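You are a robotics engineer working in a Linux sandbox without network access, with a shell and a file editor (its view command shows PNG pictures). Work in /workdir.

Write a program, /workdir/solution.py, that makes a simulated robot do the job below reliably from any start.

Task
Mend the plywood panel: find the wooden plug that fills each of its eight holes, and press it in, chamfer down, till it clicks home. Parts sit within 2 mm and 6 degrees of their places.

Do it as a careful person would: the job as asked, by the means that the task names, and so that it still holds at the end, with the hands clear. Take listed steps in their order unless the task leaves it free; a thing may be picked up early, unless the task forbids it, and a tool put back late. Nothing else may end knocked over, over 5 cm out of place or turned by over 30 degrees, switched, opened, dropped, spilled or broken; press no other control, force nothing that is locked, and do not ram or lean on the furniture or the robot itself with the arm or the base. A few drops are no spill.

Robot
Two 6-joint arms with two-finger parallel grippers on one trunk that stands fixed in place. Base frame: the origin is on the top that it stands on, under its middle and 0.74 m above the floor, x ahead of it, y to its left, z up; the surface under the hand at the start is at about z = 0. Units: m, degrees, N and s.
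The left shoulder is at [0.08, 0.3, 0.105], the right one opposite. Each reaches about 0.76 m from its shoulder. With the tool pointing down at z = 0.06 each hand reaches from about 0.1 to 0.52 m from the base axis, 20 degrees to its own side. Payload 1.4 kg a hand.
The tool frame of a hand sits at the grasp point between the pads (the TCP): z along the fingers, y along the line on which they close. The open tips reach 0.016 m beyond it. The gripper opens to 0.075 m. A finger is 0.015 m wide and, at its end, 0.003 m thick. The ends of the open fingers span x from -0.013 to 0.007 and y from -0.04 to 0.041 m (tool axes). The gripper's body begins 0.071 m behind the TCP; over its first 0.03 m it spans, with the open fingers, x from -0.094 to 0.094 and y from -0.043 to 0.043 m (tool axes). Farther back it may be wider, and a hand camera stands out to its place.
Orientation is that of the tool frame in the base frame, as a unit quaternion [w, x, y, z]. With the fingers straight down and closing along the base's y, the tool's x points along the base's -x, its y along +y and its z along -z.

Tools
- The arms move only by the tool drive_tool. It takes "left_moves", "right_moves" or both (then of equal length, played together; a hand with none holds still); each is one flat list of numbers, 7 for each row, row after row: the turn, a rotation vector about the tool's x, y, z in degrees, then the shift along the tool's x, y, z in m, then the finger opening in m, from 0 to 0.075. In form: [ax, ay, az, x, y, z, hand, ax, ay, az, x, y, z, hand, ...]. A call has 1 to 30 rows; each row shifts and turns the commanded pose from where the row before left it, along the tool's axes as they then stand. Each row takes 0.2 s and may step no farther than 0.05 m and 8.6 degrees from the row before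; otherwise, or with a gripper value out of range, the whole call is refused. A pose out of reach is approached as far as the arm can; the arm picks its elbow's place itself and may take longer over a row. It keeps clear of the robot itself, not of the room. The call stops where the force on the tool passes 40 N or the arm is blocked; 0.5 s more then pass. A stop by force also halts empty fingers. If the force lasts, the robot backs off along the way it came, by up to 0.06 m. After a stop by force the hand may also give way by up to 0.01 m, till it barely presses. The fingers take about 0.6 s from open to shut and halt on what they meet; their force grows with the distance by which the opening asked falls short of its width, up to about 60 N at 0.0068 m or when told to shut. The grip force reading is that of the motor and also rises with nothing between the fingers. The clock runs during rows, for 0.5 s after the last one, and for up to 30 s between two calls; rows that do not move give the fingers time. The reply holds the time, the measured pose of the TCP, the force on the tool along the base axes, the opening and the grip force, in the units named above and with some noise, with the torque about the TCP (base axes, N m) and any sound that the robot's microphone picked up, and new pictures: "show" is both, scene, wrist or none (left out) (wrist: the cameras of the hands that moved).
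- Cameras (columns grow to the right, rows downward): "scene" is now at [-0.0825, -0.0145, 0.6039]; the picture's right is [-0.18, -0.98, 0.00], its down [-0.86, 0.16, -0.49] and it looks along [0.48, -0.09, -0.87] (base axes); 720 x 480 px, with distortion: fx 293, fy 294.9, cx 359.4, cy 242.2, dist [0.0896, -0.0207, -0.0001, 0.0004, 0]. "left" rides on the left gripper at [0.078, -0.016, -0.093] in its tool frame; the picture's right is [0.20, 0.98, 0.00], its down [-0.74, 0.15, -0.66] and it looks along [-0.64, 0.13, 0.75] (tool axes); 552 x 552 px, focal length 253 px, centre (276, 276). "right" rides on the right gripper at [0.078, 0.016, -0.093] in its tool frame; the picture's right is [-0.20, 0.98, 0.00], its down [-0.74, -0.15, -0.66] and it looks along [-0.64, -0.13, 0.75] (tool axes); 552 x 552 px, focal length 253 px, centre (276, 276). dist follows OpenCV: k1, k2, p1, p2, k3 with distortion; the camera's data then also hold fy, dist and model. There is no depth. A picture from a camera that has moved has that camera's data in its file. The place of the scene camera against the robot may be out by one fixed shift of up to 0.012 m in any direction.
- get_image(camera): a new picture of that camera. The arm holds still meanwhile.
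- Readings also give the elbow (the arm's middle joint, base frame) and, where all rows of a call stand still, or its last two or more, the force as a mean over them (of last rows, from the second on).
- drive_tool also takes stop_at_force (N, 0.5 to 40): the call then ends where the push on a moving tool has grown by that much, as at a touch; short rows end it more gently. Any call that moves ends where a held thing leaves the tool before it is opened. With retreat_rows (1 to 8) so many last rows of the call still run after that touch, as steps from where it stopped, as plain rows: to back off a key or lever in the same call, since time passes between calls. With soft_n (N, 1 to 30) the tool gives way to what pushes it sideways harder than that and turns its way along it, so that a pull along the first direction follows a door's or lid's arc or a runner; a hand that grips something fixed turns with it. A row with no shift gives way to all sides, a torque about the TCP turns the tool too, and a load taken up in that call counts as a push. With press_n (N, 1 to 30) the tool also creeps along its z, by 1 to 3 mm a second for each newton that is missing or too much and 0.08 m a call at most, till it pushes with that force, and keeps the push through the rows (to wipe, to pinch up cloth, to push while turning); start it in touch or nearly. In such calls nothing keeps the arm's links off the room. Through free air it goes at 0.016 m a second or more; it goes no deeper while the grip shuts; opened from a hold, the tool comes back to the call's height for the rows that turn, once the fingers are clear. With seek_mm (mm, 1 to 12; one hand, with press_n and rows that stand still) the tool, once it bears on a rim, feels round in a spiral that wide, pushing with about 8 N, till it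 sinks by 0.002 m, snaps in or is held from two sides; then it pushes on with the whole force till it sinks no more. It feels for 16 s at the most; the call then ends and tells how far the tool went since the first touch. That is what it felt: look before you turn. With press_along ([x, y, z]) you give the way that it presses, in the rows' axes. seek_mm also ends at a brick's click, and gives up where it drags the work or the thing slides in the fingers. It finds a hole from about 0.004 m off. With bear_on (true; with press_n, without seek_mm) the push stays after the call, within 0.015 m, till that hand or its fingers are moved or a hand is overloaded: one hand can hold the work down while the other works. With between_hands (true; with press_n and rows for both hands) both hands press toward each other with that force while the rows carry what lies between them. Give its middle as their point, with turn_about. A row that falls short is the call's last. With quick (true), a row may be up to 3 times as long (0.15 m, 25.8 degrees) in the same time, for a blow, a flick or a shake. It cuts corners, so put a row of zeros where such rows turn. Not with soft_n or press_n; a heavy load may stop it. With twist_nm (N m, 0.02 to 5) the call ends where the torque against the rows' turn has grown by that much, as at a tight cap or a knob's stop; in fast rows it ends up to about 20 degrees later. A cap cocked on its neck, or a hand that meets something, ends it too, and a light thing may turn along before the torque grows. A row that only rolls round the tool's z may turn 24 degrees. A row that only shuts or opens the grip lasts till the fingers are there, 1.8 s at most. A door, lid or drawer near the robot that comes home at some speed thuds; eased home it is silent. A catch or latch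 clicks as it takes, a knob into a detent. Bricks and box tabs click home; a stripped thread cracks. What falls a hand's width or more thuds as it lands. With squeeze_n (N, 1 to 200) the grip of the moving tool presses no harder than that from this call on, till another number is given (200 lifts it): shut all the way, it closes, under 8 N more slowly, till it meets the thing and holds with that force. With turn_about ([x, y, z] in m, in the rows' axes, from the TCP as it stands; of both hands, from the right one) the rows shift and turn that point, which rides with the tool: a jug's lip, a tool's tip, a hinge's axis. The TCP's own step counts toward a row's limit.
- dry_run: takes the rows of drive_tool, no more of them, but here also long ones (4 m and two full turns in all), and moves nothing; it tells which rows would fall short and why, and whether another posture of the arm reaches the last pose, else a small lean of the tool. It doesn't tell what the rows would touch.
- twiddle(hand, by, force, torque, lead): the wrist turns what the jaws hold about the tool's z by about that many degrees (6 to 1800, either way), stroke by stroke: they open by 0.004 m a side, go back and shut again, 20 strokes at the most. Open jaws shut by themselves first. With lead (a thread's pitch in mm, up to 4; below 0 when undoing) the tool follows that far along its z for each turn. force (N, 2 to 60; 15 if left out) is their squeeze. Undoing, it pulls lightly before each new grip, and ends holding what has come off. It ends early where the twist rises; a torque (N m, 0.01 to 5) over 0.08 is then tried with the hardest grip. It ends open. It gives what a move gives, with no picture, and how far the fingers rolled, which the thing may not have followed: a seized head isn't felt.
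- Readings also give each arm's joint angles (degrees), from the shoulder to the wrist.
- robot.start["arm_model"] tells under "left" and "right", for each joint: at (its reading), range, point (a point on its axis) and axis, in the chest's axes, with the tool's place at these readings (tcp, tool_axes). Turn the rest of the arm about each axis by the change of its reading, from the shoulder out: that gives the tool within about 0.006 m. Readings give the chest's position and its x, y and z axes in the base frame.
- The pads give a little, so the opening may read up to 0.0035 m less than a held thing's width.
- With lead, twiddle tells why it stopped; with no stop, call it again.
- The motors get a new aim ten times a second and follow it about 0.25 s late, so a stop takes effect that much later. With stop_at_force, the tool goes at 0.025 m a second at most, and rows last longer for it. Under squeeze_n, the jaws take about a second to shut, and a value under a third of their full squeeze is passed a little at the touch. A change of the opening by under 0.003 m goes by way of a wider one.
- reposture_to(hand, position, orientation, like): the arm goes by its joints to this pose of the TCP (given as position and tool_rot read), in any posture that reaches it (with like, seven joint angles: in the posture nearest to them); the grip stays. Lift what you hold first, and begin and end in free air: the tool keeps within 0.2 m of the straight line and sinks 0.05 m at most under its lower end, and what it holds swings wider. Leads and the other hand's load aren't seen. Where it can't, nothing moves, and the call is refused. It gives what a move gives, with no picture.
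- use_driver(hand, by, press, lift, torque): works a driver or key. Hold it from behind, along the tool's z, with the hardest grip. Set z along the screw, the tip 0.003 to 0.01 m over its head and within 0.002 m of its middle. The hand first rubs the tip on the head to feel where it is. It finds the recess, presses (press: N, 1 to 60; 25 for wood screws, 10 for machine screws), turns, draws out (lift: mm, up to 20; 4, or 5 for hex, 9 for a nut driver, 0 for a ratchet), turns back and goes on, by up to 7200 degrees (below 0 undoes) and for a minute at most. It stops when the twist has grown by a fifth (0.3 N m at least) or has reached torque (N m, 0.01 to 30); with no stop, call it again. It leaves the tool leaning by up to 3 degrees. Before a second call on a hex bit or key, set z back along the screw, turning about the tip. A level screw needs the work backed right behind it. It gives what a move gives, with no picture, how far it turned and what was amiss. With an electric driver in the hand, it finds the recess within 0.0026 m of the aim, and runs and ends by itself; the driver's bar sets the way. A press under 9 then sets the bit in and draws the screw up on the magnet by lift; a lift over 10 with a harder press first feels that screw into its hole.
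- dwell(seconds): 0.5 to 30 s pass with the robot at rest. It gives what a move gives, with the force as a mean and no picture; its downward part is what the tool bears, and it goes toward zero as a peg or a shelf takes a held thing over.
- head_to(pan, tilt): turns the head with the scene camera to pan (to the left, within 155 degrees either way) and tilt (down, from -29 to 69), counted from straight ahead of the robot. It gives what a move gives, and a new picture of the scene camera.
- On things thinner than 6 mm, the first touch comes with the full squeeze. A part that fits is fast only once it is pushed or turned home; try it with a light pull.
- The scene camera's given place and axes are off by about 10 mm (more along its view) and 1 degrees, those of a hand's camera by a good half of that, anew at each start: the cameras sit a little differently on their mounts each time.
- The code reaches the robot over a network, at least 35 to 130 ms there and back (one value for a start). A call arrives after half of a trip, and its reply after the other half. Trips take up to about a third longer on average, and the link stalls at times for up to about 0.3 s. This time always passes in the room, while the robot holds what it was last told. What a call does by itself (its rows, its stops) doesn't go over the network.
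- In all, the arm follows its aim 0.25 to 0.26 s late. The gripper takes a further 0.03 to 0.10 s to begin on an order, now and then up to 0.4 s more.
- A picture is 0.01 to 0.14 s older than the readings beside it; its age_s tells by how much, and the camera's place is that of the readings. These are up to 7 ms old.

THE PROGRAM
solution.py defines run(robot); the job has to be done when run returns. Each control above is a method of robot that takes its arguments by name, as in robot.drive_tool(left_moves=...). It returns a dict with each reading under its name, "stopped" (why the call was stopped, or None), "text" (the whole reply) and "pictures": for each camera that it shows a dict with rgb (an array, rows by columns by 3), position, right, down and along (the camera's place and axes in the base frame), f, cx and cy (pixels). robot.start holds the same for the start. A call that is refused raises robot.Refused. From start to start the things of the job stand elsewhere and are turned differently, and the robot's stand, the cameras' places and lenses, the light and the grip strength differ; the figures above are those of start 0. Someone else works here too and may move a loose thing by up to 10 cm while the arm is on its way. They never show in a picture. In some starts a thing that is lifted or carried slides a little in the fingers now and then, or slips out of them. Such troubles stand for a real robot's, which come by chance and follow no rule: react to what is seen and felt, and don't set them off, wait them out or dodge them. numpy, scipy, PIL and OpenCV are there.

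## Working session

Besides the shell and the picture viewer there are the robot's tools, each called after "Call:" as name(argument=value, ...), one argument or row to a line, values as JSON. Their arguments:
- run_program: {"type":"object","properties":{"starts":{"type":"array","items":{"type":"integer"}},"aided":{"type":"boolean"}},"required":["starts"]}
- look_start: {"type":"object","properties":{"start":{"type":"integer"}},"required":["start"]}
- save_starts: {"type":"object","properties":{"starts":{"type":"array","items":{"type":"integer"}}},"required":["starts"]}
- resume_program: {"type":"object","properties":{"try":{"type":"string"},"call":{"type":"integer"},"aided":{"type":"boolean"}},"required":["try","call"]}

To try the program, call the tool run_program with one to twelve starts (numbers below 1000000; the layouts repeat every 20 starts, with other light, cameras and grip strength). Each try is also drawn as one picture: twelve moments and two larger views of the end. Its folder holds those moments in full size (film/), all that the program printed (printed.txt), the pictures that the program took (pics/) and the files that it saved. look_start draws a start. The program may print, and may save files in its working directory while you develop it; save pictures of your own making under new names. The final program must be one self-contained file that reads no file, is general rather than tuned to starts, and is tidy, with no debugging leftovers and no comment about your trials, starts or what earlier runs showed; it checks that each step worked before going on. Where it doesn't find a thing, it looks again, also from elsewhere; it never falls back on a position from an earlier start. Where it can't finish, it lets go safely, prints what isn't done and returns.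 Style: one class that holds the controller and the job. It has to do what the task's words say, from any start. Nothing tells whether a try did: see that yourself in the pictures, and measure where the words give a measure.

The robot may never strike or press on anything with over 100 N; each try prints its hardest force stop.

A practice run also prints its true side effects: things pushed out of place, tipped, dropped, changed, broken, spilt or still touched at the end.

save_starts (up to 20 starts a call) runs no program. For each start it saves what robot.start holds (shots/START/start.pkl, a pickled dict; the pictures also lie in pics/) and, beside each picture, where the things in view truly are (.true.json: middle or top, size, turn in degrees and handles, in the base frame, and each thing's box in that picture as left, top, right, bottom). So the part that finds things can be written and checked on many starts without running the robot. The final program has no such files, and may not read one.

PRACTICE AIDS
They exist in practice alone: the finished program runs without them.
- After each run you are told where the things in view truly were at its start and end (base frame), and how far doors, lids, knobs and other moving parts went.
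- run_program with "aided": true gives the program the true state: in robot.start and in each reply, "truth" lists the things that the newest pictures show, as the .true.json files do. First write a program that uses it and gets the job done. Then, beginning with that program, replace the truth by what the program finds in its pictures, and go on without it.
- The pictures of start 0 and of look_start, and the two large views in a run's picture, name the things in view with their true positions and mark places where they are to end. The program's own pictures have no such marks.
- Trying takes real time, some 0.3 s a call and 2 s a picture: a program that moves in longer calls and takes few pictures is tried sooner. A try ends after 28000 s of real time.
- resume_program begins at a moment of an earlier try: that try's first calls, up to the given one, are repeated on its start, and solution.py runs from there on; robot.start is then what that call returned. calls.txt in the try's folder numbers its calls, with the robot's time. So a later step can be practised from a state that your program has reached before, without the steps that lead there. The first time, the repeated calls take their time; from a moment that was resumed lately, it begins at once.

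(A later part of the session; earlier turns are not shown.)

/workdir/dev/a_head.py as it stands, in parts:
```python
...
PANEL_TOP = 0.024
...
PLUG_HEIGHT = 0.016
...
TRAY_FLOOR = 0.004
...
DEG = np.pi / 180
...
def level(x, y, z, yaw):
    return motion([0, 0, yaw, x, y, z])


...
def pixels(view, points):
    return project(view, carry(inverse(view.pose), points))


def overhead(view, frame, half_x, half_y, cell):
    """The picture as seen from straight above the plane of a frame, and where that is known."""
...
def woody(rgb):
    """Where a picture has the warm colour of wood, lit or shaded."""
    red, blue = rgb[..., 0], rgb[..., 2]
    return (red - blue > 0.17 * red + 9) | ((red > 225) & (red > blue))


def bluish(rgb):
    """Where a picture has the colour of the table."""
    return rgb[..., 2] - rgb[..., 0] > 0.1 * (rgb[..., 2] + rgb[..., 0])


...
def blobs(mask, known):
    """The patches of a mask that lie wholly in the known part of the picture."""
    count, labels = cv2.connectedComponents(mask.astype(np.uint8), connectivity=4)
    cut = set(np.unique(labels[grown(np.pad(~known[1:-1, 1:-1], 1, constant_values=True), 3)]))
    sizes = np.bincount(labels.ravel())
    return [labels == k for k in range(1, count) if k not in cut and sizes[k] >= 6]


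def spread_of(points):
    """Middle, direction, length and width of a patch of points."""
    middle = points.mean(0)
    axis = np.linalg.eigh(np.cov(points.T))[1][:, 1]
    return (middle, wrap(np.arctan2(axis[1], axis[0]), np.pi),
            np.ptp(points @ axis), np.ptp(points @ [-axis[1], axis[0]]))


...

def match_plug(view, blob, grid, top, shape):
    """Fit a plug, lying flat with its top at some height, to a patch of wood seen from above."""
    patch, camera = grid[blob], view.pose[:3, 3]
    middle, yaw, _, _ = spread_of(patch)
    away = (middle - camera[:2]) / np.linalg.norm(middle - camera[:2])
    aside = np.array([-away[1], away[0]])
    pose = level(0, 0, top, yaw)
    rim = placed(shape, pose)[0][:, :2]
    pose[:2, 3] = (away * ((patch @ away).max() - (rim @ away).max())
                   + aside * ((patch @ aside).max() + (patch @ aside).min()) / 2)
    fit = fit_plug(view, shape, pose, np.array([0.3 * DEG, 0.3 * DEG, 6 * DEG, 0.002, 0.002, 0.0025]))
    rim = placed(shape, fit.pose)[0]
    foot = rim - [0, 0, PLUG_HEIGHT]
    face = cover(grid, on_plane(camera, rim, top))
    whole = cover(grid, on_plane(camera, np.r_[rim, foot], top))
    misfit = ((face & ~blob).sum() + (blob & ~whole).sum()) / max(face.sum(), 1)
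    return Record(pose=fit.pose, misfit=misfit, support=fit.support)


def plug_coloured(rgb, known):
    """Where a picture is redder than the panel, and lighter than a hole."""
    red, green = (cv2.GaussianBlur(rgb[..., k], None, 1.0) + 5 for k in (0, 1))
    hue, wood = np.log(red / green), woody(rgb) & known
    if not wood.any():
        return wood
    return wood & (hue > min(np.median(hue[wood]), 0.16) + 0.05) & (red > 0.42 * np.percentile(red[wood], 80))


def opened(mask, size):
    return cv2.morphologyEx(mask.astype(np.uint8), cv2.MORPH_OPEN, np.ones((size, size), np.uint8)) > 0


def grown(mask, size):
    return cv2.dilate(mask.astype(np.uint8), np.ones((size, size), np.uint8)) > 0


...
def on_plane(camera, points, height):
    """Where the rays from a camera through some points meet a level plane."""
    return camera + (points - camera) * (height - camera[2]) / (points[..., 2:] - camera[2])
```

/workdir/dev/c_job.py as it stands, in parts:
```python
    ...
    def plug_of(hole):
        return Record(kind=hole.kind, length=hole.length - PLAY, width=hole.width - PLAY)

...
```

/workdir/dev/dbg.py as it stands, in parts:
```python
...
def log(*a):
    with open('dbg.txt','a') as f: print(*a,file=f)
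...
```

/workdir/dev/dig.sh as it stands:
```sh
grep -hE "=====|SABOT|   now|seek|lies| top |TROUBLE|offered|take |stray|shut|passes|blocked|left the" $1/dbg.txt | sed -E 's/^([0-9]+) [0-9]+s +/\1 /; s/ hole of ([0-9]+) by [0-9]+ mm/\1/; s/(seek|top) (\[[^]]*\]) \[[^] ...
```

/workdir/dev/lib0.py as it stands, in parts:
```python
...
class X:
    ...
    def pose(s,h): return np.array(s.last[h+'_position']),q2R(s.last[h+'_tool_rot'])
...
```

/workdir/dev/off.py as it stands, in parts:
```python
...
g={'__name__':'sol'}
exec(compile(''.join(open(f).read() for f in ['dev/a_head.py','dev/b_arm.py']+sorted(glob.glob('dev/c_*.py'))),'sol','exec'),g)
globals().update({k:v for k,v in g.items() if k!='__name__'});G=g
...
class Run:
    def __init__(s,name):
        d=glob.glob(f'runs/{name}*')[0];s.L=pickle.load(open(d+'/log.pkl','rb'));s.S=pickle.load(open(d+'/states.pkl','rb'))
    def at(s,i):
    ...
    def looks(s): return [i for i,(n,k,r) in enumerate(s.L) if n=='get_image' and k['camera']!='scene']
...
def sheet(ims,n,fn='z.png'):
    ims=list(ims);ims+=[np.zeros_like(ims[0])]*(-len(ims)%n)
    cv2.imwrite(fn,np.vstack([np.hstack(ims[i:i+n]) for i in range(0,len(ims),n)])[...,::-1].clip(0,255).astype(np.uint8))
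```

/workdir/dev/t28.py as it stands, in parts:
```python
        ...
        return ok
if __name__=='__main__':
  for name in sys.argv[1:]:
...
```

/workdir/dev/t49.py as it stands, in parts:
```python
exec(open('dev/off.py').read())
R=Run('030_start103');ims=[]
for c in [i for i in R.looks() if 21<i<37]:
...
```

```bash
cd /workdir; grep -B14 -A8 -E "passe|40 N|blocked" runs/035_start6510/dbg.txt | cut -c1-190 | head -50; echo ------; grep -m1 -B24 -A3 "placed for sure" runs/035_start6631/dbg.txt | cut -c1-170; echo -----; grep -B8 -A14 "get down" runs/035_start5421/dbg.txt | cut -c1-170
```

```text
40 98s blob [0.362 0.184] [[20, 0.16, 1.0, 18.5], [25, 0.17, 0.53, 19.6]]
40 98s watch [ 0.2938 -0.7121] 0
43 106s blob [ 0.365 -0.679] [[46, 0.09, 0.99, 19.6], [30, 0.77, 0.45, 19.2]]
43 106s ===== round hole of 25 by 25 mm 1
45 114s blob [0.305 0.062] [[25, 0.08, 1.0, 18.2], [30, 0.14, 0.38, 17.9]]
45 114s blob [0.372 0.091] [[59, 0.18, 1.0, 18.8], [62, 0.13, 0.36, 16.6]]
45 114s blob [0.293 0.153] [[62, 0.05, 1.0, 18.8], [40, 0.59, 0.3, 21.2]]
45 114s plan right True 1.0129 [0.3081 0.0622 0.0182] 5.2739
52 123s down [ 0.1  0.1 -0.2 -0.1 -0.2  1.3]
53 124s shut 0.0234 0.0255
55 126s grip [ 0.   0.  -0.  -0.6 -0.6  0.4] 1.0
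57 130s grip [-0.   0.   0.  -0.   0.1  0.2] 1.0
57 130s panel [ 0.1 -0.1  0.  -0.1  0.4  0.4] 0.98 207 0.9 39
64 137s   landed [ 0.2  0.  -0.1 -0.8  0.4  5.4] [2.8, -0.7, 1.2]
65       >> stopped in row 2 (right hand): the force on the tool passed its limit at 40 N (the readings are from after the  ['the right tool went since the first touch: [0.0008, -0.0014, -0.
65 146s   seek [ 0.3 -0.1  0.7  0.7 -0.1  0.1] [-1.2, 0.0, 0.4] False
71 152s   lies [ 2.2 -0.   0.  -0.7 -0.4  0.3] 1.0
77       >> stopped in row 11 (right hand): the force on the tool changed by as much as was asked; the commanded pose now  snap ['stops so far: 1, the hardest at 40 N']
77 162s   top [ 0.1 -0.   0.3  2.5 -0.8  6. ] [-2.5, -0.1, -0.5] True
79 164s ===== oval hole of 46 by 21 mm 1
81 168s blob [ 0.368 -0.679] [[46, 0.05, 0.96, 19.7]]
81 168s blob [ 0.359 -0.584] [[30, 0.01, 0.94, 20.5], [20, 1.07, 0.18, 22.3]]
81 168s plan right False 36.7846 [ 0.3672 -0.6803  0.0197] 57.7168
88 176s down [-0.2 -0.1  0.1 -0.2 -0.3 -1.8]
89 177s shut 0.0192 0.0206
91 178s grip [-0.  -0.  -0.6 -1.  -0.6  1.8] 0.9
94 182s spots 115
94 182s relay to [ 0.3014 -0.5817  0.02  ] 0.0
99       >> stopped in row 4 (right hand): the force on the tool changed by as much as was asked; the commanded pose now l  ['stops so far: 1, the hardest at 40 N']
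103 195s ===== oval hole of 46 by 21 mm 2
105 196s blob [ 0.288 -0.641] [[83, 0.06, 0.98, 18.0], [62, 0.3, 0.29, 17.2]]
105 196s blob [ 0.355 -0.584] [[30, 0.11, 1.0, 19.2], [46, 0.44, 0.21, 15.2]]
105 196s blob [ 0.3   -0.581] [[46, 0.1, 1.0, 18.9]]
105 196s plan right True 1.7536 [ 0.3013 -0.5812  0.0189] 0.2912
111 203s down [-0.1  0.1  0.2  0.4  0.3 -0.8]
112 205s shut 0.019 0.0206
114 206s grip [-0.   0.   0.6  0.2 -0.3  1.3] 1.0
116 211s grip [ 0.  -0.  -0.2 -0.1 -0.   0. ] 0.98
116 211s panel [ 0.2  0.  -0.1 -0.   0.2  0.2] 0.94 171 0.83 29
123 217s   landed [ 0.   0.2 -0.  -0.7  0.5  5.3] [-4.0, -3.4, -0.6]
125       >> stopped in row 2 (right hand): the force on the tool changed by as much as was asked; the commanded pose now l  ['stops so far: 1, the hardest at 40 N']
125 236s   seek [-1.2  0.3  0.3 -2.1  0.1  0.5] [-5.4, -3.4, -1.3] False
131 242s   lies [ 0.1  1.1  0.1 -0.2  1.   0.7] 0.98
137       >> stopped in row 13 (right hand): the force on the tool changed by as much as was asked; the commanded pose now  snap ['stops so far: 1, the hardest at 40 N']
137 251s   top [0.8 0.5 0.3 2.1 2.  7.1] [-2.6, -1.3, 0.3] True
139 254s ===== round hole of 30 by 30 mm 1
141 259s blob [ 0.291 -0.638] [[83, 0.03, 0.98, 19.3], [62, 0.27, 0.44, 13.7]]
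141 259s blob [ 0.358 -0.582] [[30, 0.04, 0.97, 18.9], [20, 1.17, 0.31, 22.4]]
141 259s plan right True 0.0006 [ 0.3585 -0.5839  0.0189] -60.4261
147 266s down [ 0.1 -0.3 -0.  -0.5 -0.7 -1.2]
------
79 211s stray []
79 211s watch [0.2452 0.0453] 0
82 220s blob [0.24  0.048] [[25, 0.16, 0.86, 20.4], [30, 0.12, 0.45, 19.6]]
82 220s blob [0.301 0.094] [[59, 0.16, 1.0, 23.6], [62, 0.2, 0.28, 20.3]]
82 220s blob [0.272 0.18 ] [[20, 0.1, 0.4, 21.0], [25, 0.17, 0.39, 18.5]]
82 220s stray []
82 220s watch [0.2452 0.0453] 0.8727
84 223s blob [0.24 0.05] [[25, 0.18, 0.85, 20.5], [30, 0.15, 0.49, 19.0]]
84 223s blob [0.206 0.141] [[62, 0.06, 1.0, 26.4], [40, 0.8, 0.23, 19.1]]
84 223s blob [0.271 0.182] [[20, 0.22, 0.99, 23.8], [25, 0.1, 0.4, 18.1]]
84 223s stray []
84 223s watch [0.2452 0.0453] -0.8727
86 227s blob [0.239 0.044] [[30, 0.07, 0.43, 18.0], [25, 0.17, 0.79, 20.5]]
86 227s blob [0.301 0.09 ] [[59, 0.13, 0.99, 25.0], [46, 0.34, 0.52, 11.5]]
86 227s stray []
86 227s watch [0.2  0.06] 0.5236
88 230s blob [0.241 0.047] [[30, 0.04, 0.77, 17.9], [25, 0.25, 0.36, 19.3]]
88 230s blob [0.207 0.138] [[62, 0.07, 1.0, 28.0], [40, 0.83, 0.33, 17.7]]
88 230s blob [0.273 0.181] [[20, 0.18, 0.97, 25.6], [25, 0.11, 0.53, 16.6]]
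88 230s blob [0.345 0.195] [[40, 0.14, 0.98, 25.8], [62, 0.34, 0.45, 18.3]]
88 230s stray [[1.37, 6, array([0.253, 0.041, 0.008])]]
91 243s blob [0.237 0.044] [[25, 0.11, 1.0, 19.0], [30, 0.11, 0.43, 17.6]]
91 243s blob [0.268 0.17 ] [[20, 0.33, 0.96, 18.1], [25, 0.25, 0.56, 18.9]]
91 243s stray []
91 243s TROUBLE the plug for the round hole of 30 by 30 mm could not be placed for sure
91 243s ===== round hole of 30 by 30 mm 2
91 243s watch [0.2457 0.0451] 0
94 252s blob [0.24  0.048] [[25, 0.15, 0.92, 21.0], [30, 0.13, 0.42, 20.1]]
-----
185       >> stopped in row 5 (right hand): the force on the tool changed by as much as was asked; the commanded pose now l  
189 341s ===== oval hole of 62 by 31 mm 4
191 343s blob [ 0.344 -0.721] [[40, 0.24, 0.44, 19.6], [30, 0.98, 0.48, 19.4]]
191 343s blob [ 0.276 -0.672] [[83, 0.06, 0.99, 18.1]]
191 343s blob [ 0.288 -0.55 ] [[62, 0.02, 1.0, 14.3], [46, 0.86, 0.28, 15.1]]
191 343s stray [[1.53, 1, array([ 0.29 , -0.55 ,  0.014])]]
191 343s plan right True 1.1982 [ 0.2899 -0.5502  0.0143] 0.2288
200 354s down [ 0.5  0.1  0.   0.1 -0.4 -3.9]
200 354s TROUBLE the fingers did not get down beside a plug
201 356s ===== oval hole of 62 by 31 mm 5
203 357s blob [ 0.344 -0.721] [[40, 0.25, 0.48, 18.7], [46, 0.5, 0.62, 20.0]]
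203 357s blob [ 0.276 -0.672] [[83, 0.07, 0.99, 17.7]]
203 357s blob [ 0.288 -0.55 ] [[62, 0.03, 1.0, 14.5], [46, 0.89, 0.33, 15.0]]
203 357s plan right True 1.1937 [ 0.2899 -0.55    0.0145] 0.2693
212 366s down [-0.8  0.4 -0.2 -1.2  1.4  6. ]
213 367s shut 0.0294 0.0306
215 369s grip [-0.   0.   0.9  0.5 -0.6  0.6] 1.0
217 373s grip [ 0.  -0.  -0.3 -0.1 -0.1  0.3] 0.98
217 373s panel [ 0.1 -0.  -0.1  0.2 -0.3 -0. ] 1.0 75 1.0 27
224 379s   landed [-0.1 -0.2  0.   0.4 -0.1  6.3] [-0.1, -2.2, 4.2]
226       >> stopped in row 2 (right hand): the force on the tool changed by as much as was asked; the commanded pose now l  
226 397s   seek [ 0.4 -0.2 -0.1  0.1 -0.   6.6] [-1.0, 0.6, 0.4] False
229 399s grip [ 0.  -0.  -0.3 -0.1  0.1  0.2] 0.98
```

```bash
cd /workdir && sed -n 1,40p runs/035_start6631/dbg.txt | cut -c1-200; echo ...; grep -E "=====|sighted|down \[|grip \[" runs/035_start6631/dbg.txt | cut -c1-110 | sed -n 14,50p; cat dev/dbg.py | head -60
```

```text
20 32s sighted right [0.2, 0.6, 0.7, 0.5, 0.5, 1.1, 0.7, 0.7, 0.5, 0.7] [1.0, 0.99, 0.99, 0.95, 1.0, 1.0, 1.0, 1.0, 1.0, 0.99] 1.0
20 32s holes 10 [['r', 20.5, 20.5], ['r', 40.3, 40.3], ['r', 25.4, 25.4], ['b', 82.6, 28.3], ['o', 46.3, 20.6], ['b', 58.6, 18.4], ['r', 30.4, 30.4], ['o', 62.1, 30.5]]
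34 83s sighted left [1.3, 2.1, 2.1, 2.0, 2.2] [0.99, 1.0, 0.97, 1.0, 0.99] 2.0
34 83s watch [0.5168 0.3905] 0
36 90s watch [0.3406 0.1759] 0
38 93s blob [0.306 0.098] [[59, 0.13, 0.99, 25.0], [46, 0.29, 0.45, 11.5]]
38 93s blob [0.277 0.185] [[20, 0.11, 1.0, 22.7], [25, 0.25, 0.32, 17.6]]
38 93s blob [0.349 0.199] [[40, 0.13, 0.27, 20.3], [46, 0.87, 0.36, 18.3]]
38 93s watch [0.2392 0.0295] 0
40 96s blob [0.24  0.047] [[25, 0.15, 0.96, 20.4], [30, 0.14, 0.48, 19.5]]
40 96s blob [0.301 0.093] [[59, 0.14, 1.0, 23.4], [62, 0.2, 0.29, 18.9]]
40 96s watch [0.2038 0.1197] 0
42 99s blob [0.244 0.043] [[30, 0.04, 0.85, 17.4], [25, 0.28, 0.83, 24.4]]
42 99s blob [0.21  0.135] [[62, 0.09, 0.95, 30.3], [59, 1.42, 0.31, 23.2]]
42 99s blob [0.277 0.179] [[25, 0.04, 0.71, 18.7], [20, 0.3, 0.18, 19.9]]
42 99s blob [0.351 0.194] [[40, 0.14, 0.75, 26.1], [62, 0.35, 0.38, 18.4]]
42 99s ===== round hole of 30 by 30 mm 1
45 109s blob [0.236 0.044] [[25, 0.11, 1.0, 18.6], [30, 0.12, 0.45, 17.6]]
45 109s blob [0.295 0.087] [[59, 0.21, 0.95, 18.0], [62, 0.26, 0.3, 17.1]]
45 109s blob [0.336 0.184] [[40, 0.2, 0.98, 18.2], [62, 0.53, 0.66, 28.8]]
45 109s stray [[1.06, 11, array([0.27 , 0.189, 0.013])]]
45 109s watch [0.2487 0.0375] 0
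48 119s blob [0.24  0.048] [[25, 0.14, 0.93, 20.6], [30, 0.17, 0.48, 20.8]]
48 119s blob [0.301 0.094] [[59, 0.14, 1.0, 23.8], [62, 0.22, 0.29, 20.0]]
48 119s stray [[1.14, 45, array([ 0.223, -0.071,  0.018])], [0.95, 46, array([0.279, 0.184, 0.021])]]
51 131s blob [0.236 0.041] [[25, 0.22, 0.93, 17.9], [30, 0.2, 0.45, 17.8]]
51 131s blob [0.296 0.085] [[59, 0.29, 0.89, 18.3], [83, 0.28, 0.35, 17.5]]
51 131s stray [[0.79, 70, array([ 0.323, -0.103,  0.041])]]
51 131s watch [ 0.2229 -0.0711] 0
53 135s blob [0.295 0.084] [[59, 0.34, 0.95, 18.6], [62, 0.26, 0.36, 18.1]]
53 135s stray [[0.76, 43, array([ 0.326, -0.114,  0.038])]]
53 135s watch [ 0.2229 -0.0711] 0.8727
55 139s blob [0.237 0.041] [[25, 0.24, 0.91, 17.1], [30, 0.18, 0.47, 18.1]]
55 139s stray [[0.78, 75, array([ 0.327, -0.106,  0.044])]]
55 139s watch [ 0.2229 -0.0711] -0.8727
57 144s blob [0.234 0.042] [[25, 0.14, 0.98, 17.2], [30, 0.19, 0.45, 19.3]]
57 144s blob [0.292 0.085] [[59, 0.23, 0.95, 17.4], [62, 0.18, 0.36, 18.6]]
57 144s stray [[0.8, 86, array([ 0.301, -0.181,  0.046])]]
57 144s watch [ 0.2  -0.08] 0.5236
59 150s blob [0.236 0.041] [[25, 0.29, 0.93, 16.8], [30, 0.21, 0.48, 17.5]]
...
674 1983s ===== round hole of 30 by 30 mm 12
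734 2159s ===== round hole of 25 by 25 mm 1
742 2169s down [-0.2 -0.1 -0.1 -0.2  0.7 -1.8]
745 2172s grip [ 0.  -0.   0.  -0.7 -0.3  1.3] 1.0
747 2177s grip [ 0.  0. -0.  0.  0. -0.] 0.97
759 2191s ===== boat hole of 59 by 18 mm 1
768 2202s down [ 0.3  0.3 -0.1  0.5 -1.   0.5]
771 2205s grip [ 0.  -0.   0.4  0.2  1.1  0.4] 0.94
782 2219s ===== boat hole of 59 by 18 mm 2
791 2234s down [-0.1 -0.1  0.2  0.3 -0.9  0.2]
794 2237s grip [-0.  -0.   1.4 -0.2 -0.2  1.2] 0.98
796 2240s grip [-0.  -0.  -0.8 -0.1 -0.2  0.2] 0.96
819 2280s ===== oval hole of 62 by 30 mm 1
828 2294s down [-0.1  0.1  0.1 -0.4 -0.2 -1.3]
831 2297s grip [-0.   0.  -2.4 -3.9  1.4  1.8] 0.67
842 2310s ===== oval hole of 62 by 30 mm 2
851 2326s down [-0.3 -0.1  0.2  0.2 -0.5 -0.5]
854 2329s grip [-0.  -0.   0.3 -0.2 -0.1  0.5] 0.95
856 2335s grip [-0.   0.  -0.3 -0.1 -0.3 -0. ] 0.98
868 2350s ===== round hole of 20 by 20 mm 1
877 2365s down [ 0.2  0.1 -0.1 -0.4 -0.2 -0.5]
880 2367s grip [-0.  -0.   0.  -1.   1.   0.1] 0.98
891 2381s ===== round hole of 20 by 20 mm 2
900 2398s down [ 0.1  0.1 -0.1 -0.  -0.1  0.1]
903 2401s grip [ 0.   0.  -0.  -0.5 -0.3  1.3] 1.0
905 2406s grip [ 0.   0.   0.  -0.1 -0.   0.1] 0.98
928 2447s ===== round hole of 40 by 40 mm 1
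937 2460s down [ 0.1 -0.2  0.1 -1.1  0.1 -0.5]
940 2463s grip [-0.  -0.   0.  -2.4  1.1  3.2] 1.0
951 2478s ===== round hole of 40 by 40 mm 2
961 2494s down [-0.2 -0.4  0.2 -1.   0.2 -1.3]
964 2496s grip [-0.  -0.  -0.  -1.  -0.2  0.1] 0.99
966 2500s grip [-0.  -0.  -0.  -0.1 -0.1  0.3] 0.99
978 2515s ===== boat hole of 83 by 28 mm 1
989 2528s down [-0.1  0.1  0.   0.8 -0.3 -0.1]
992 2532s grip [-0.  -0.  -0.2  1.2 -0.6  0.4] 0.94
994 2535s grip [ 0.  -0.   0.6 -0.   0.1  0.1] 0.87


import pickle, time, traceback, os
np.set_printoptions(precision=4,suppress=True,linewidth=200)
LOG=[]
def log(*a):
    with open('dbg.txt','a') as f: print(*a,file=f)
class Rec:
    def __init__(s,r): s.r=r; s.start=r.start; s.Refused=r.Refused; LOG.append(('start',{},r.start))
    def __getattr__(s,n):
        f=getattr(s.r,n)
        def g(**k):
            r=f(**k); LOG.append((n,k,r))
            if r.get('stopped') or r.get('heard') or 'reach' in r['text']: log(len(LOG)-1,'      >>',(r.get('stopped') or '')[:110],r.get('heard') or '',[l[:150] for l in r['text'].split('\n') if not l.startswith(('left','right','time','chest','head ','heard','stopped'))] or '')
            return r
        return g
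def slim(m):
    import copy
    d={k:v for k,v in vars(m).items() if k not in('robot','reading')}
    d['arms']={h:copy.copy(a) for h,a in m.arms.items()}
    for a in d['arms'].values(): a.sightings=[None]*len(a.sightings)
    return copy.deepcopy(d)
STATES={}
def savelog():
    out=[]
    for n,k,r in LOG:
        r=dict(r);r['pictures']={c:{**p,'rgb':cv2.imencode('.jpg',p['rgb'],[cv2.IMWRITE_JPEG_QUALITY,97,cv2.IMWRITE_JPEG_SAMPLING_FACTOR,cv2.IMWRITE_JPEG_SAMPLING_FACTOR_444])[1]} for c,p in r.get('pictures',{}).items()};out.append((n,k,r))
    pickle.dump(out,open('log.pkl','wb'));pickle.dump(STATES,open('states.pkl','wb'))
def fmt(s): return np.round(np.r_[np.degrees(s[:3]),s[3:]*1e3],1)
def plain(x):
    if isinstance(x,np.ndarray): return fmt(x) if x.shape==(6,) else x
    if isinstance(x,(float,np.floating)): return round(float(x),4)
    if isinstance(x,(list,tuple)): return [plain(y) for y in x]
    return x
class Dev(PanelMender):
    def trace(s,*a): log(len(LOG)-1,'%.0fs'%s.reading['time'],*[plain(x) for x in a])
    def look(s,c):
        v=super().look(c);STATES[len(LOG)-1]=slim(s)
        if s.held and 'truth' in LOG[-1][2]:
            log('         truth',[(t['centre'],t['tilt'],t['yaw']) for t in LOG[-1][2]['truth'] if abs(t['size'][0]+0.0005-s.held.hole.length)<0.0015],(v.tool@s.held.grip)[:3,3])
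        return v
    def serve(s,hole):
        STATES[len(LOG)-1]=slim(s);return super().serve(hole)
    def survey(s):
        super().survey();s.trace('holes',len(s.arms['right'].sightings),[(k.kind[0],round(k.length*1e3,1),round(k.width*1e3,1)) for k in s.holes])
def getstate(robot,run,call):
    m=Dev.__new__(Dev);vars(m).update(pickle.load(open(f'/workdir/runs/{run}/states.pkl','rb'))[call]);m.robot=Rec(robot);m.reading=robot.start
    for h,a in m.arms.items():
        if not hasattr(a,'slack'): a.slack=np.zeros(6);a.motors=m.joints(h)
    return m
def run(robot):
    try: Dev(Rec(robot)).mend()
    except Exception: log(traceback.format_exc())
    savelog()
```

```bash
cd /workdir && sh dev/dig.sh runs/035_start5421 330; echo; sed -n 232,252p dev/c_job.py;  sed -n '/def pick/,/def toppling/p' dev/c_job.py
```

```text
43  round26 1 |shut 0.0234 0.0255 |seek [-0. -0.4 -0.5 0.3 -0.6 1.7] False |lies [ 1.2 2.2 0. -1.6 -1.4 1.5] 0.98 |top [ 0. -0.1 0. 2. -0.3 6.9] True
79  boat59 1 |shut 0.0168 0.0185 |seek [-1.3 0.5 0.1 0.2 -0.2 1.6] False |lies [-0.6 2.2 -0.5 -0.9 0.4 0.4] 0.98 |top [ 0.1 0.1 0.1 -0.3 -0.6 6.3] True
115  oval62 1 |shut 0.029 0.0306
138  oval62 2 |shut 0.0288 0.0306 |seek [ 0.6 1.1 -0.2 -1.3 0.2 4.3] False |lies [ 1. 6.3 -1.1 1.5 -1.6 -0.2] 0.93
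167  oval62 3 |stray [[1.57, 6, ([ 0.298, -0.44 , 0.033])]] |shut 0.0292 0.0306
189  oval62 4 |stray [[1.53, 1, ([ 0.29 , -0.55 , 0.014])]] |TROUBLE the fingers did not get down beside a plug
201  oval62 5 |shut 0.0294 0.0306 |seek [ 0.4 -0.2 -0.1 0.1 -0. 6.6] False |seek [ 0.4 0.4 0.2 0.5 -0.3 6.6] False |seek [ 0.1 0.5 -0.2 0. -0. 6.4] False
262  oval62 6 |shut 0.0288 0.0306 |seek [ 0.3 -0.1 0.1 0.9 -0.4 0.7] False |lies [-0.5 -0.7 -0.1 1.1 -0.8 -0.8] 0.96 |top [-0.4 -0. -0.1 0.3 -0.6 7.1] True
298  boat83 1 |shut 0.0268 0.0284
320  boat83 2 |shut 0.0268 0.0284 |seek [ 0.9 0. 0.4 -1. -0.2 2.6] False |lies [ 1.8 -0.5 -0.2 -0.3 -0.7 0.9] 0.98 |top [ 0.2 0.4 -0.3 1.4 -2.6 6.8] True
356  round30 1 |shut 0.0286 0.0305 |seek [ 0.1 -0.5 -0.5 -0.1 0.2 0.8] False |lies [-2.1 -3.3 0. 0.1 -0.1 -2.2] 0.98 |top [0. 0.1 0.2 1.9 0.1 6.2] True
393  round21 1 |shut 0.0185 0.0205 |seek [-0.1 0. -0.1 -0. -0.4 2.1] False |lies [ 2.1 -2.7 0. -1.5 0.1 0.4] 1.0 |top [ 0. -0.4 -0.2 1. -0.2 6.3] True
429  round40 1 |shut 0.0383 0.0404
452  round40 2 |shut 0.0382 0.0404 |seek [-0.1 -0.5 -0.6 -2.8 2.1 5.8] False |seek [-0.5 -1.5 -0.2 0.3 -0.3 -0.1] True
491  oval46 1 |shut 0.0194 0.0206
513  oval46 2 |shut 0.019 0.0206 |seek [-2.9 1.3 -1. -2.5 -0.9 5.6] False |seek [-0.9 0.1 0.2 0. -0.7 1.4] False |lies [-2.4 1.6 0.3 -0.2 0.4 1.7] 0.93 |top [ 0.2 0.1 -0.1 0.8 1.2 6.7] True

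            grip = self.toppling(hole, np.sign(hole.plug[:3, 2] @ tool[:3, 1]))
        else:
            lying = inverse(tool) @ hole.plug
            pitch = np.clip(np.arctan2(-lying[0, 2], -lying[2, 2]), -30 * DEG, 30 * DEG)
            grip = motion([0, pitch, 0, lying[0, 3], 0, lying[2, 3]]) @ DOWN
        self.held = Record(hole=hole, span=plan.span, origin=plan.top, grip=grip, slid=hole.stray)
        hole.plug, hole.fallen = None, hole.fallen or on_side
        self.rise(hand, max(TRAVEL, plan.grasp[2, 3] + 0.03) + on_side * (hole.width - PLUG_HEIGHT))
        if not on_side:
            self.see_grip(self.look(hand), SNUG)

    def grip(self, hand, span, spare, **options):
        """Shut the fingers on a thing of some width; if they meet none, open them and give the miss."""
        gap = self.arms[hand].opening
        self.drive(hand, [], opening=0, rest=3, **options)
        miss = self.reading[hand + "_opening"] - span
        self.trace('shut', self.reading[hand + "_opening"], span)
        if -0.0048 < miss < spare:
            return 0
        self.drive(hand, [], opening=gap, rest=3)
        return miss
    def pick(self, hole, plan):
        """Grip a plug and lift it, and see how it sits in the fingers."""
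        hand, on_side = plan.hand, plan.span != hole.width
        gap = plan.span + (0.024 if hole.stray else 0.016) + hole.length * np.sin(plan.twist * DEG) / 2
        self.move(hand, shift(0, 0, 0.014) @ plan.grasp, pace=0.02, opening=gap)
        self.land(hand, plan.grasp, (0.009, 0.005, 0.0025, 0.001, 0))
        for _ in range(3):
            if abs((self.tool(hand) - plan.grasp)[2, 3]) > 0.002:
                self.land(hand, plan.grasp, [0])
        self.trace('down', step_of(inverse(plan.grasp) @ self.tool(hand)))
        if (self.tool(hand) - plan.grasp)[2, 3] > 0.003:
            raise RuntimeError("the fingers did not get down beside a plug")
        if self.grip(hand, plan.span, 0.01 if hole.stray else 0.001):
            raise RuntimeError("the fingers missed a plug")
        tool = self.tool(hand)
        if on_side:
            grip = self.toppling(hole, np.sign(hole.plug[:3, 2] @ tool[:3, 1]))
        else:
            lying = inverse(tool) @ hole.plug
            pitch = np.clip(np.arctan2(-lying[0, 2], -lying[2, 2]), -30 * DEG, 30 * DEG)
            grip = motion([0, pitch, 0, lying[0, 3], 0, lying[2, 3]]) @ DOWN
        self.held = Record(hole=hole, span=plan.span, origin=plan.top, grip=grip, slid=hole.stray)
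        hole.plug, hole.fallen = None, hole.fallen or on_side
        self.rise(hand, max(TRAVEL, plan.grasp[2, 3] + 0.03) + on_side * (hole.width - PLUG_HEIGHT))
        if not on_side:
            self.see_grip(self.look(hand), SNUG)

    def grip(self, hand, span, spare, **options):
        """Shut the fingers on a thing of some width; if they meet none, open them and give the miss."""
        gap = self.arms[hand].opening
        self.drive(hand, [], opening=0, rest=3, **options)
        miss = self.reading[hand + "_opening"] - span
        self.trace('shut', self.reading[hand + "_opening"], span)
        if -0.0048 < miss < spare:
            return 0
        self.drive(hand, [], opening=gap, rest=3)
        return miss

    @staticmethod
    def toppling(hole, side):
```

```bash
cd /workdir && cat > dev/t73.py <<'EOF'
exec(open('dev/off.py').read())
R=Run('035_start5421')
for rng in ((192,201),(204,214)):
    m,_=R.at(rng[0])
    for i in range(*rng):
        n,k,r=R.L[i]
        if n!='drive_tool': continue
        rows=np.array(k['right_moves']).reshape(-1,7)
        print(i,len(rows),'cmd',np.round(rows[:,:3].sum(0),1),np.round(rows[:,3:6].sum(0)*1e3,1),'pos',np.round(np.array(r['right_position'])*1e3,1),'F',r['right_wrist_force'],r['right_joint angles'],r['right_opening'])
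    print()
R=Run('035_start6510')
print(R.L[65][2]['text'][:900])
R=Run('035_start6631')
ims=[]
for c in (42,86,88,91):
    m,v=R.at(c)
    uv=pixels(v,np.array([[0.246,0.042,0.02]]))[0].astype(int);uv=np.clip(uv,45,507)
    ims.append(cv2.resize(v.rgb[uv[1]-45:uv[1]+45,uv[0]-45:uv[0]+45],None,fx=4,fy=4,interpolation=cv2.INTER_CUBIC));print(c,v.hand,v.pose[:3,3])
sheet(ims,4)
EOF
python dev/t73.py; ls shots/0; python -c "
import json;d=json.load(open('shots/0/pics/000_scene.true.json'));print(str(d)[:600])"
```

```text
192 3 cmd [-0.  -0.  -0.1] [ 0.6 -1.5 32.2] pos [ 282.8 -539.3   39.7] F [-0.1, -0.4, 1.0] [-42.3, 24.0, 0.0, 95.3, 63.9, 88.6, -44.9] 0.0471
193 1 cmd [0.1 0.4 0. ] [ 0.6 -0.7  6.6] pos [ 281.8 -538.7   32.2] F [0.9, -0.7, 1.1] [-42.3, 24.5, 0.0, 96.4, 62.6, 88.7, -44.9] 0.0471
194 1 cmd [ 0.2  0.3 -0.1] [ 0.  -1.2  3.7] pos [ 281.6 -540.2   28.1] F [-1.2, 0.3, 1.1] [-42.3, 25.0, 0.0, 96.7, 61.9, 89.0, -45.1] 0.0471
195 1 cmd [ 0.2 -0.   0.1] [-0.   0.   2.5] pos [ 281.8 -540.2   27.7] F [2.0, -1.1, 3.2] [-42.2, 24.9, 0.0, 97.0, 61.5, 89.3, -45.0] 0.0468
196 1 cmd [-0.1  0.   0.1] [-0.3  0.3  3.2] pos [ 282.4 -539.4   27.4] F [-0.7, 0.1, 4.0] [-41.9, 24.8, 0.0, 97.1, 61.3, 89.6, -44.7] 0.0471
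197 1 cmd [-0.4 -0.1  0.1] [-0.1 -0.1  3.8] pos [ 282.4 -539.5   27.1] F [-2.0, 2.4, 5.7] [-42.0, 24.9, 0.0, 97.2, 61.2, 89.5, -44.7] 0.047
198 1 cmd [-0.3 -0.1  0. ] [ 0.1 -0.1  3.6] pos [ 281.5 -540.3   26.8] F [1.6, 0.7, 9.0] [-42.2, 24.9, 0.0, 97.2, 61.2, 89.5, -44.8] 0.047
199 1 cmd [-0.3 -0.1 -0. ] [-0.1  0.   3.3] pos [ 281.5 -540.3   26.7] F [1.8, -0.8, 9.6] [-42.1, 24.8, 0.0, 97.3, 61.1, 89.5, -44.8] 0.047
200 1 cmd [-0.4 -0.1 -0. ] [-0.3  0.2  3.2] pos [ 281.4 -540.5   26.5] F [1.6, 0.0, 12.1] [-42.2, 24.9, 0.0, 97.3, 61.1, 89.5, -44.8] 0.0469

204 3 cmd [-0.  0. -0.] [-0.7 -1.4 30.8] pos [ 281.7 -539.    39.1] F [0.7, -0.1, 1.6] [-42.2, 23.9, 0.0, 95.6, 63.8, 89.0, -45.0] 0.0471
205 1 cmd [0.  0.1 0. ] [-0.4 -0.6  6. ] pos [ 281.9 -539.7   33. ] F [0.3, -0.1, 0.4] [-42.2, 24.4, 0.0, 96.3, 62.6, 89.0, -45.0] 0.0471
206 1 cmd [0.  0.1 0.1] [ 0.1 -0.2  4.3] pos [ 281.9 -540.2   28.8] F [-2.0, 3.3, 0.7] [-42.3, 24.7, 0.0, 97.0, 61.5, 89.0, -45.0] 0.0471
207 1 cmd [-0.1  0.2  0. ] [0.3 0.1 3. ] pos [ 282.3 -539.6   27.9] F [0.8, -0.9, 3.4] [-42.1, 24.8, 0.0, 97.0, 61.5, 89.0, -44.9] 0.0471
208 1 cmd [-0.   0.2  0. ] [0.1 0.1 3.4] pos [ 282.3 -539.7   27.8] F [0.0, -0.4, 4.2] [-42.1, 24.8, 0.0, 97.0, 61.4, 89.2, -44.9] 0.0471
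209 1 cmd [-0.1  0.1 -0. ] [-0.1  0.3  4.1] pos [ 282.1 -539.9   27.4] F [2.3, -1.8, 7.4] [-42.1, 24.9, 0.0, 97.1, 61.3, 89.4, -44.9] 0.0468
210 1 cmd [-0.2 -0.  -0. ] [-0.3  0.5  3.8] pos [ 282.4 -539.4   26.9] F [1.7, 0.3, 8.5] [-41.7, 24.9, 0.0, 97.3, 61.1, 89.9, -44.5] 0.0468
211 1 cmd [-0.6 -0.4  0. ] [-0.   0.1  3.4] pos [ 281.9 -539.9   26.7] F [1.0, -0.6, 9.6] [-41.9, 24.7, 0.0, 97.5, 60.9, 89.9, -44.6] 0.0468
212 1 cmd [-0.6 -0.3  0.1] [ 0.2 -0.   3.1] pos [ 282.5 -538.4   16.8] F [2.3, 0.9, 9.9] [-42.1, 26.4, 0.0, 97.5, 60.4, 88.8, -44.9] 0.0468
213 3 cmd [0. 0. 0.] [0. 0. 0.] pos [ 283.2 -540.9   16.4] F [1.3, -1.2, 6.7] [-42.2, 26.1, 0.0, 97.9, 59.5, 89.1, -45.0] 0.0294

time: 146.3
left_position: [0.3397, 0.4353, 0.1298]
left_tool_rot: [0.032, -0.27, 0.962, -0.004]
left_wrist_force: [-0.7, 0.5, -0.3]
left_mean force: [-0.89, -0.58, -0.45]
left_moment: [0.01, 0.03, 0.04]
left_opening: 0.0751
left_grasp_force: 0.0
left_joint angles: [-27.0, 14.9, 0.0, 86.1, 75.5, 88.9, 4.4]
left_elbow: [0.1384, 0.3396, 0.3613]
right_position: [0.3974, -0.4144, 0.0409]
right_tool_rot: [-0.022, 0.185, 0.982, -0.005]
right_wrist_force: [-1.2, 0.0, 0.4]
right_mean force: [0.26, -0.28, 9.13]
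right_moment: [-0.03, 0.06, -0.03]
right_opening: 0.0234
right_grasp_force: 52.2
right_joint angles: [-18.7, 32.7, 0.0, 82.1, 67.7, 90.9, 2.8]
right_elbow: [0.2142, -0.3515, 0.3275]
right joints allow a turn about the tool's z of: [120.0, -120.0]
the right tool went since the first touch: [0.0008, -0.0014, -0.0055]
chest position: [-0.0001, 0.0001, 0.105]
chest axes: [[1.0, 0.0, 0.0], [0.0
42 left [0.1334 0.1797 0.1972]
86 left [0.2391 0.1375 0.2005]
88 left [0.1167 0.0968 0.2002]
91 right [ 0.2185 -0.0281  0.1693]
pics
start.pkl
{'time_s': 0.0, 'things': [{'name': 'plywood panel', 'centre': [0.353, -0.269, 0.012], 'size': [0.44, 0.24, 0.024], 'yaw': -91.0, 'tilt': 0, 'foot_top_z': [0.0, 0.024], 'box': [340, 133, 511, 240]}, {'name': 'small boat plug', 'centre': [0.374, 0.083, 0.012], 'size': [0.058, 0.018, 0.016], 'yaw': -125.0, 'tilt': 0, 'foot_top_z': [0.004, 0.02], 'box': [282, 192, 304, 205]}, {'name': 'tiny round plug', 'centre': [0.404, 0.167, 0.012], 'size': [0.02, 0.02, 0.016], 'yaw': -111.0, 'tilt': 0, 'foot_top_z': [0.004, 0.02], 'box': [253, 189, 263, 199]}, {'name': 'large oval plug', 'centre': [0.327, 0.1
```

View /workdir/z.png

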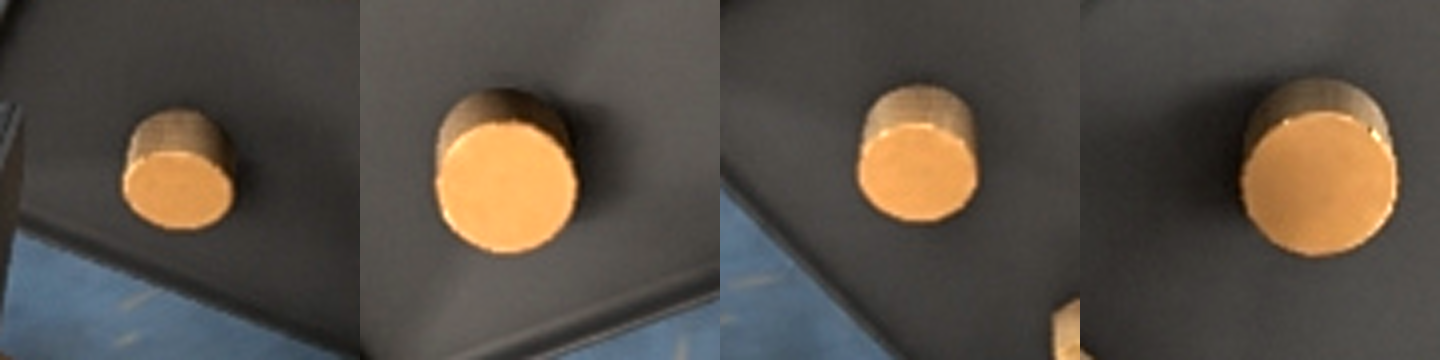

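```bash
cd /workdir && grep -E "relay|spots" runs/035_start5421/dbg.txt | head -8; cat > dev/t74.py <<'EOF'
exec(open('dev/off.py').read())
R=Run('035_start5421')
L=[c for c in R.looks() if 176<c<204];print(L)
ims=[]
for c in L[:3]:
    m,v=R.at(c)
    rgb,known,grid=overhead(v,level(0.29,-0.55,0.005,0),0.1,0.1,0.0005)
    rgb=rgb*known[...,None];rgb=rgb.copy();cv2.circle(rgb,(200,200),3,(0,255,0),-1);ims.append(rgb)
sheet(ims,3)
EOF
python dev/t74.py
```

```text
129 246s spots 49
129 246s relay to [0.1547 0.1011 0.02  ] -120.0
180 330s spots 30
180 330s relay to [ 0.2922 -0.5494  0.016 ] 0.0
253 454s spots 191
253 454s relay to [ 0.2949 -0.5418  0.016 ] 0.0
311 535s spots 636
311 535s relay to [ 0.1848 -0.6731  0.016 ] -90.0
[178, 180, 191, 203]
```

View /workdir/z.png

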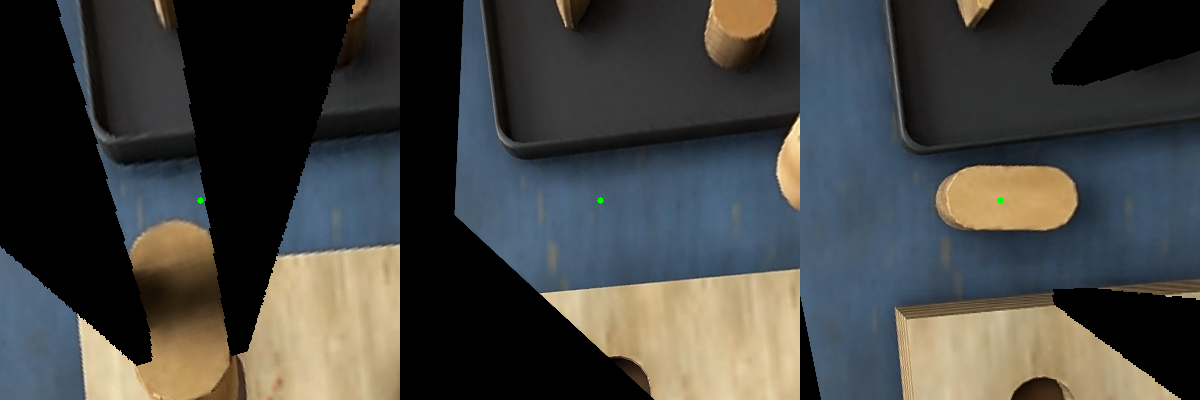

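```bash
cd /workdir && nproc && cat > dev/t75.py <<'EOF'
exec(open('dev/off.py').read())
import json,os,sys
from multiprocessing import Pool
def truth(n):
    T={}
    for f in glob.glob(f'shots/{n%20}/pics/*.true.json'):
        for t in json.load(open(f))['things']:
            if 'plug' in t['name'] and 'tray' not in t['name'] or 'panel' in t['name']: T[t['name']]=t
    return T
src=open('dev/a_head.py').read()
def variant(z):
    s=src[src.index('def match_plug('):src.index('def plug_coloured(')].replace('0.002, 0.002, 0.0025]',z).replace('    return Record(pose=fit.pose, misfit=misfit, support=fit.support)','    return Record(pose=fit.pose, misfit=misfit, support=fit.support,lack=(whole&~blob).sum()/whole.sum())')
    d=dict(G);exec(s,d);return d['match_plug']
V=[variant('0.002, 0.002, 0.0025]'),variant('0.003, 0.003, 0.005]')]
def job(d):
    name=os.path.basename(d);n=int(name.split('start')[1]);R=Run(name);T=truth(n);out=[]
    lines=open(d+'/dbg.txt').read().split('\n')
    first=min([int(l.split()[0]) for l in lines if ' shut ' in l] or [0]);first=min(first,100)
    begin=max(int(l.split()[0]) for l in lines if ' sighted ' in l and int(l.split()[0])<first) if first else 0
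    for c in R.looks():
        if not begin<c<first: continue
        m,view=R.at(c);P=T['plywood panel'];tp=level(*P['centre'][:2],PANEL_TOP,P['yaw']*DEG)
        off=(tp-m.panel)[:2,3]
        centre = view.pose[:2, 3] + 0.08 * view.pose[:2, 2]
        rgb, known, grid = overhead(view, level(*centre, TRAY_FLOOR + PLUG_HEIGHT, 0), 0.24, 0.24, 0.001)
        grid = np.dstack([grid + centre, np.full(known.shape, TRAY_FLOOR + PLUG_HEIGHT)])
        for blob in blobs(opened(woody(rgb), 3) & known, known):
            if not 250 < blob.sum() < 4500: continue
            top = PLUG_HEIGHT + (0 if bluish(rgb[grown(blob, 15) & ~blob]).mean() > 0.4 else TRAY_FLOOR)
            plane = on_plane(view.pose[:3, 3], grid, top)[..., :2]
            middle, _, length, width = spread_of(plane[blob])
            far=np.linalg.norm(middle - view.pose[:2, 3])/(view.pose[2, 3] - top)
            if far>2: continue
            t=min((t for k,t in T.items() if 'plug' in k),key=lambda t:np.linalg.norm(t['centre'][:2]-off-middle))
            dist=np.linalg.norm(t['centre'][:2]-off-middle)
            holes = [h for h in m.holes if -0.006 < length - h.length < 0.03 and -0.006 < width - h.width < 0.03]
            res=[[(round(h.length*1e3),a.misfit,a.support,a.pose[2,3]-top,a.lack) for h in holes for a in [f(view,blob,plane,top,m.plug_of(h))]] for f in V]
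            out.append((name,c,view.hand,round(t['size'][0]*1e3) if dist<0.028 else 0,far,res))
    return out
if __name__=='__main__':
    D=[d for d in sorted(glob.glob('runs/03[135]_*')+glob.glob('runs/030_*')) if os.path.exists(d+'/log.pkl') and 'start103' not in d]
    with Pool(4) as p: O=sum(p.map(job,D),[])
    pickle.dump(O,open('dev/ident.pkl','wb'));print(len(O))
EOF
OMP_NUM_THREADS=1 timeout 560 python dev/t75.py
```

```text
2
578
```

```bash
cd /workdir && cat > dev/t76.py <<'EOF'
import pickle,numpy as np
O=pickle.load(open('dev/ident.pkl','rb'))
def ev(vi,w,mis,sup,hand,lack=0,show=False):
    ok=bad=none=ghost=0
    for name,c,h,t,far,res in O:
        if h!=hand: continue
        r=sorted(res[vi],key=lambda x:x[1]-w*x[2]+lack*x[4])
        acc=r and r[0][1]<mis and r[0][2]>sup
        if not t:
            ghost+=bool(acc);continue
        if not acc: none+=1
        elif abs(r[0][0]-t)<=1: ok+=1
        else:
            bad+=1
            if show: print('   ',name,c,t,round(far,2),[(a,round(b,2),round(s,2),round(z*1e3,1),round(l,2)) for a,b,s,z,l in r[:2]])
    return ok,bad,none,ghost
for hand in ('left','right'):
    print(hand)
    ev(0,.3,.22,.65,hand,show=True)
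    for vi in (0,1):
        for w,mis,sup,lack in ((.3,.22,.65,0),(.6,.22,.65,0),(1,.22,.65,0),(.6,.25,.8,0),(.6,.3,.85,0),(1,.3,.85,0),(.6,.3,.8,.5)):
            print(vi,w,mis,sup,lack,'ok,bad,none,ghost',ev(vi,w,mis,sup,hand,lack))
EOF
python dev/t76.py
```

```text
left
    035_start6631 42 25 0.99 [(30, np.float64(0.05), np.float64(0.92), np.float64(-1.9), np.float64(0.09)), (25, np.float64(0.31), np.float64(0.72), np.float64(2.5), np.float64(0.0))]
    035_start6631 42 20 0.81 [(25, np.float64(0.06), np.float64(0.72), np.float64(-2.1), np.float64(0.14)), (20, np.float64(0.33), np.float64(0.18), np.float64(-0.6), np.float64(0.0))]
    035_start6631 64 25 0.74 [(30, np.float64(0.02), np.float64(0.82), np.float64(-2.3), np.float64(0.11)), (25, np.float64(0.25), np.float64(0.44), np.float64(-0.9), np.float64(0.0))]
    035_start6631 76 25 0.72 [(30, np.float64(0.03), np.float64(0.8), np.float64(-2.1), np.float64(0.11)), (25, np.float64(0.27), np.float64(0.57), np.float64(-0.8), np.float64(0.0))]
    035_start6631 88 25 0.74 [(30, np.float64(0.03), np.float64(0.81), np.float64(-2.3), np.float64(0.11)), (25, np.float64(0.26), np.float64(0.34), np.float64(-1.0), np.float64(0.0))]
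0 0.3 0.22 0.65 0 ok,bad,none,ghost (366, 5, 19, 0)
0 0.6 0.22 0.65 0 ok,bad,none,ghost (366, 5, 19, 0)
0 1 0.22 0.65 0 ok,bad,none,ghost (366, 5, 19, 0)
0 0.6 0.25 0.8 0 ok,bad,none,ghost (372, 3, 15, 0)
0 0.6 0.3 0.85 0 ok,bad,none,ghost (377, 1, 12, 0)
0 1 0.3 0.85 0 ok,bad,none,ghost (377, 1, 12, 0)
0 0.6 0.3 0.8 0.5 ok,bad,none,ghost (378, 3, 9, 0)
1 0.3 0.22 0.65 0 ok,bad,none,ghost (365, 5, 20, 0)
1 0.6 0.22 0.65 0 ok,bad,none,ghost (365, 5, 20, 0)
1 1 0.22 0.65 0 ok,bad,none,ghost (365, 5, 20, 0)
1 0.6 0.25 0.8 0 ok,bad,none,ghost (377, 4, 9, 0)
1 0.6 0.3 0.85 0 ok,bad,none,ghost (385, 2, 3, 0)
1 1 0.3 0.85 0 ok,bad,none,ghost (385, 2, 3, 0)
1 0.6 0.3 0.8 0.5 ok,bad,none,ghost (385, 4, 1, 0)
right
0 0.3 0.22 0.65 0 ok,bad,none,ghost (148, 0, 35, 5)
0 0.6 0.22 0.65 0 ok,bad,none,ghost (148, 0, 35, 5)
0 1 0.22 0.65 0 ok,bad,none,ghost (148, 0, 35, 5)
0 0.6 0.25 0.8 0 ok,bad,none,ghost (159, 0, 24, 5)
0 0.6 0.3 0.85 0 ok,bad,none,ghost (168, 0, 15, 5)
0 1 0.3 0.85 0 ok,bad,none,ghost (168, 0, 15, 5)
0 0.6 0.3 0.8 0.5 ok,bad,none,ghost (168, 0, 15, 5)
1 0.3 0.22 0.65 0 ok,bad,none,ghost (150, 7, 26, 5)
1 0.6 0.22 0.65 0 ok,bad,none,ghost (151, 5, 27, 5)
1 1 0.22 0.65 0 ok,bad,none,ghost (151, 1, 31, 5)
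1 0.6 0.25 0.8 0 ok,bad,none,ghost (156, 0, 27, 5)
1 0.6 0.3 0.85 0 ok,bad,none,ghost (164, 0, 19, 5)
1 1 0.3 0.85 0 ok,bad,none,ghost (165, 0, 18, 5)
1 0.6 0.3 0.8 0.5 ok,bad,none,ghost (165, 0, 18, 5)
```

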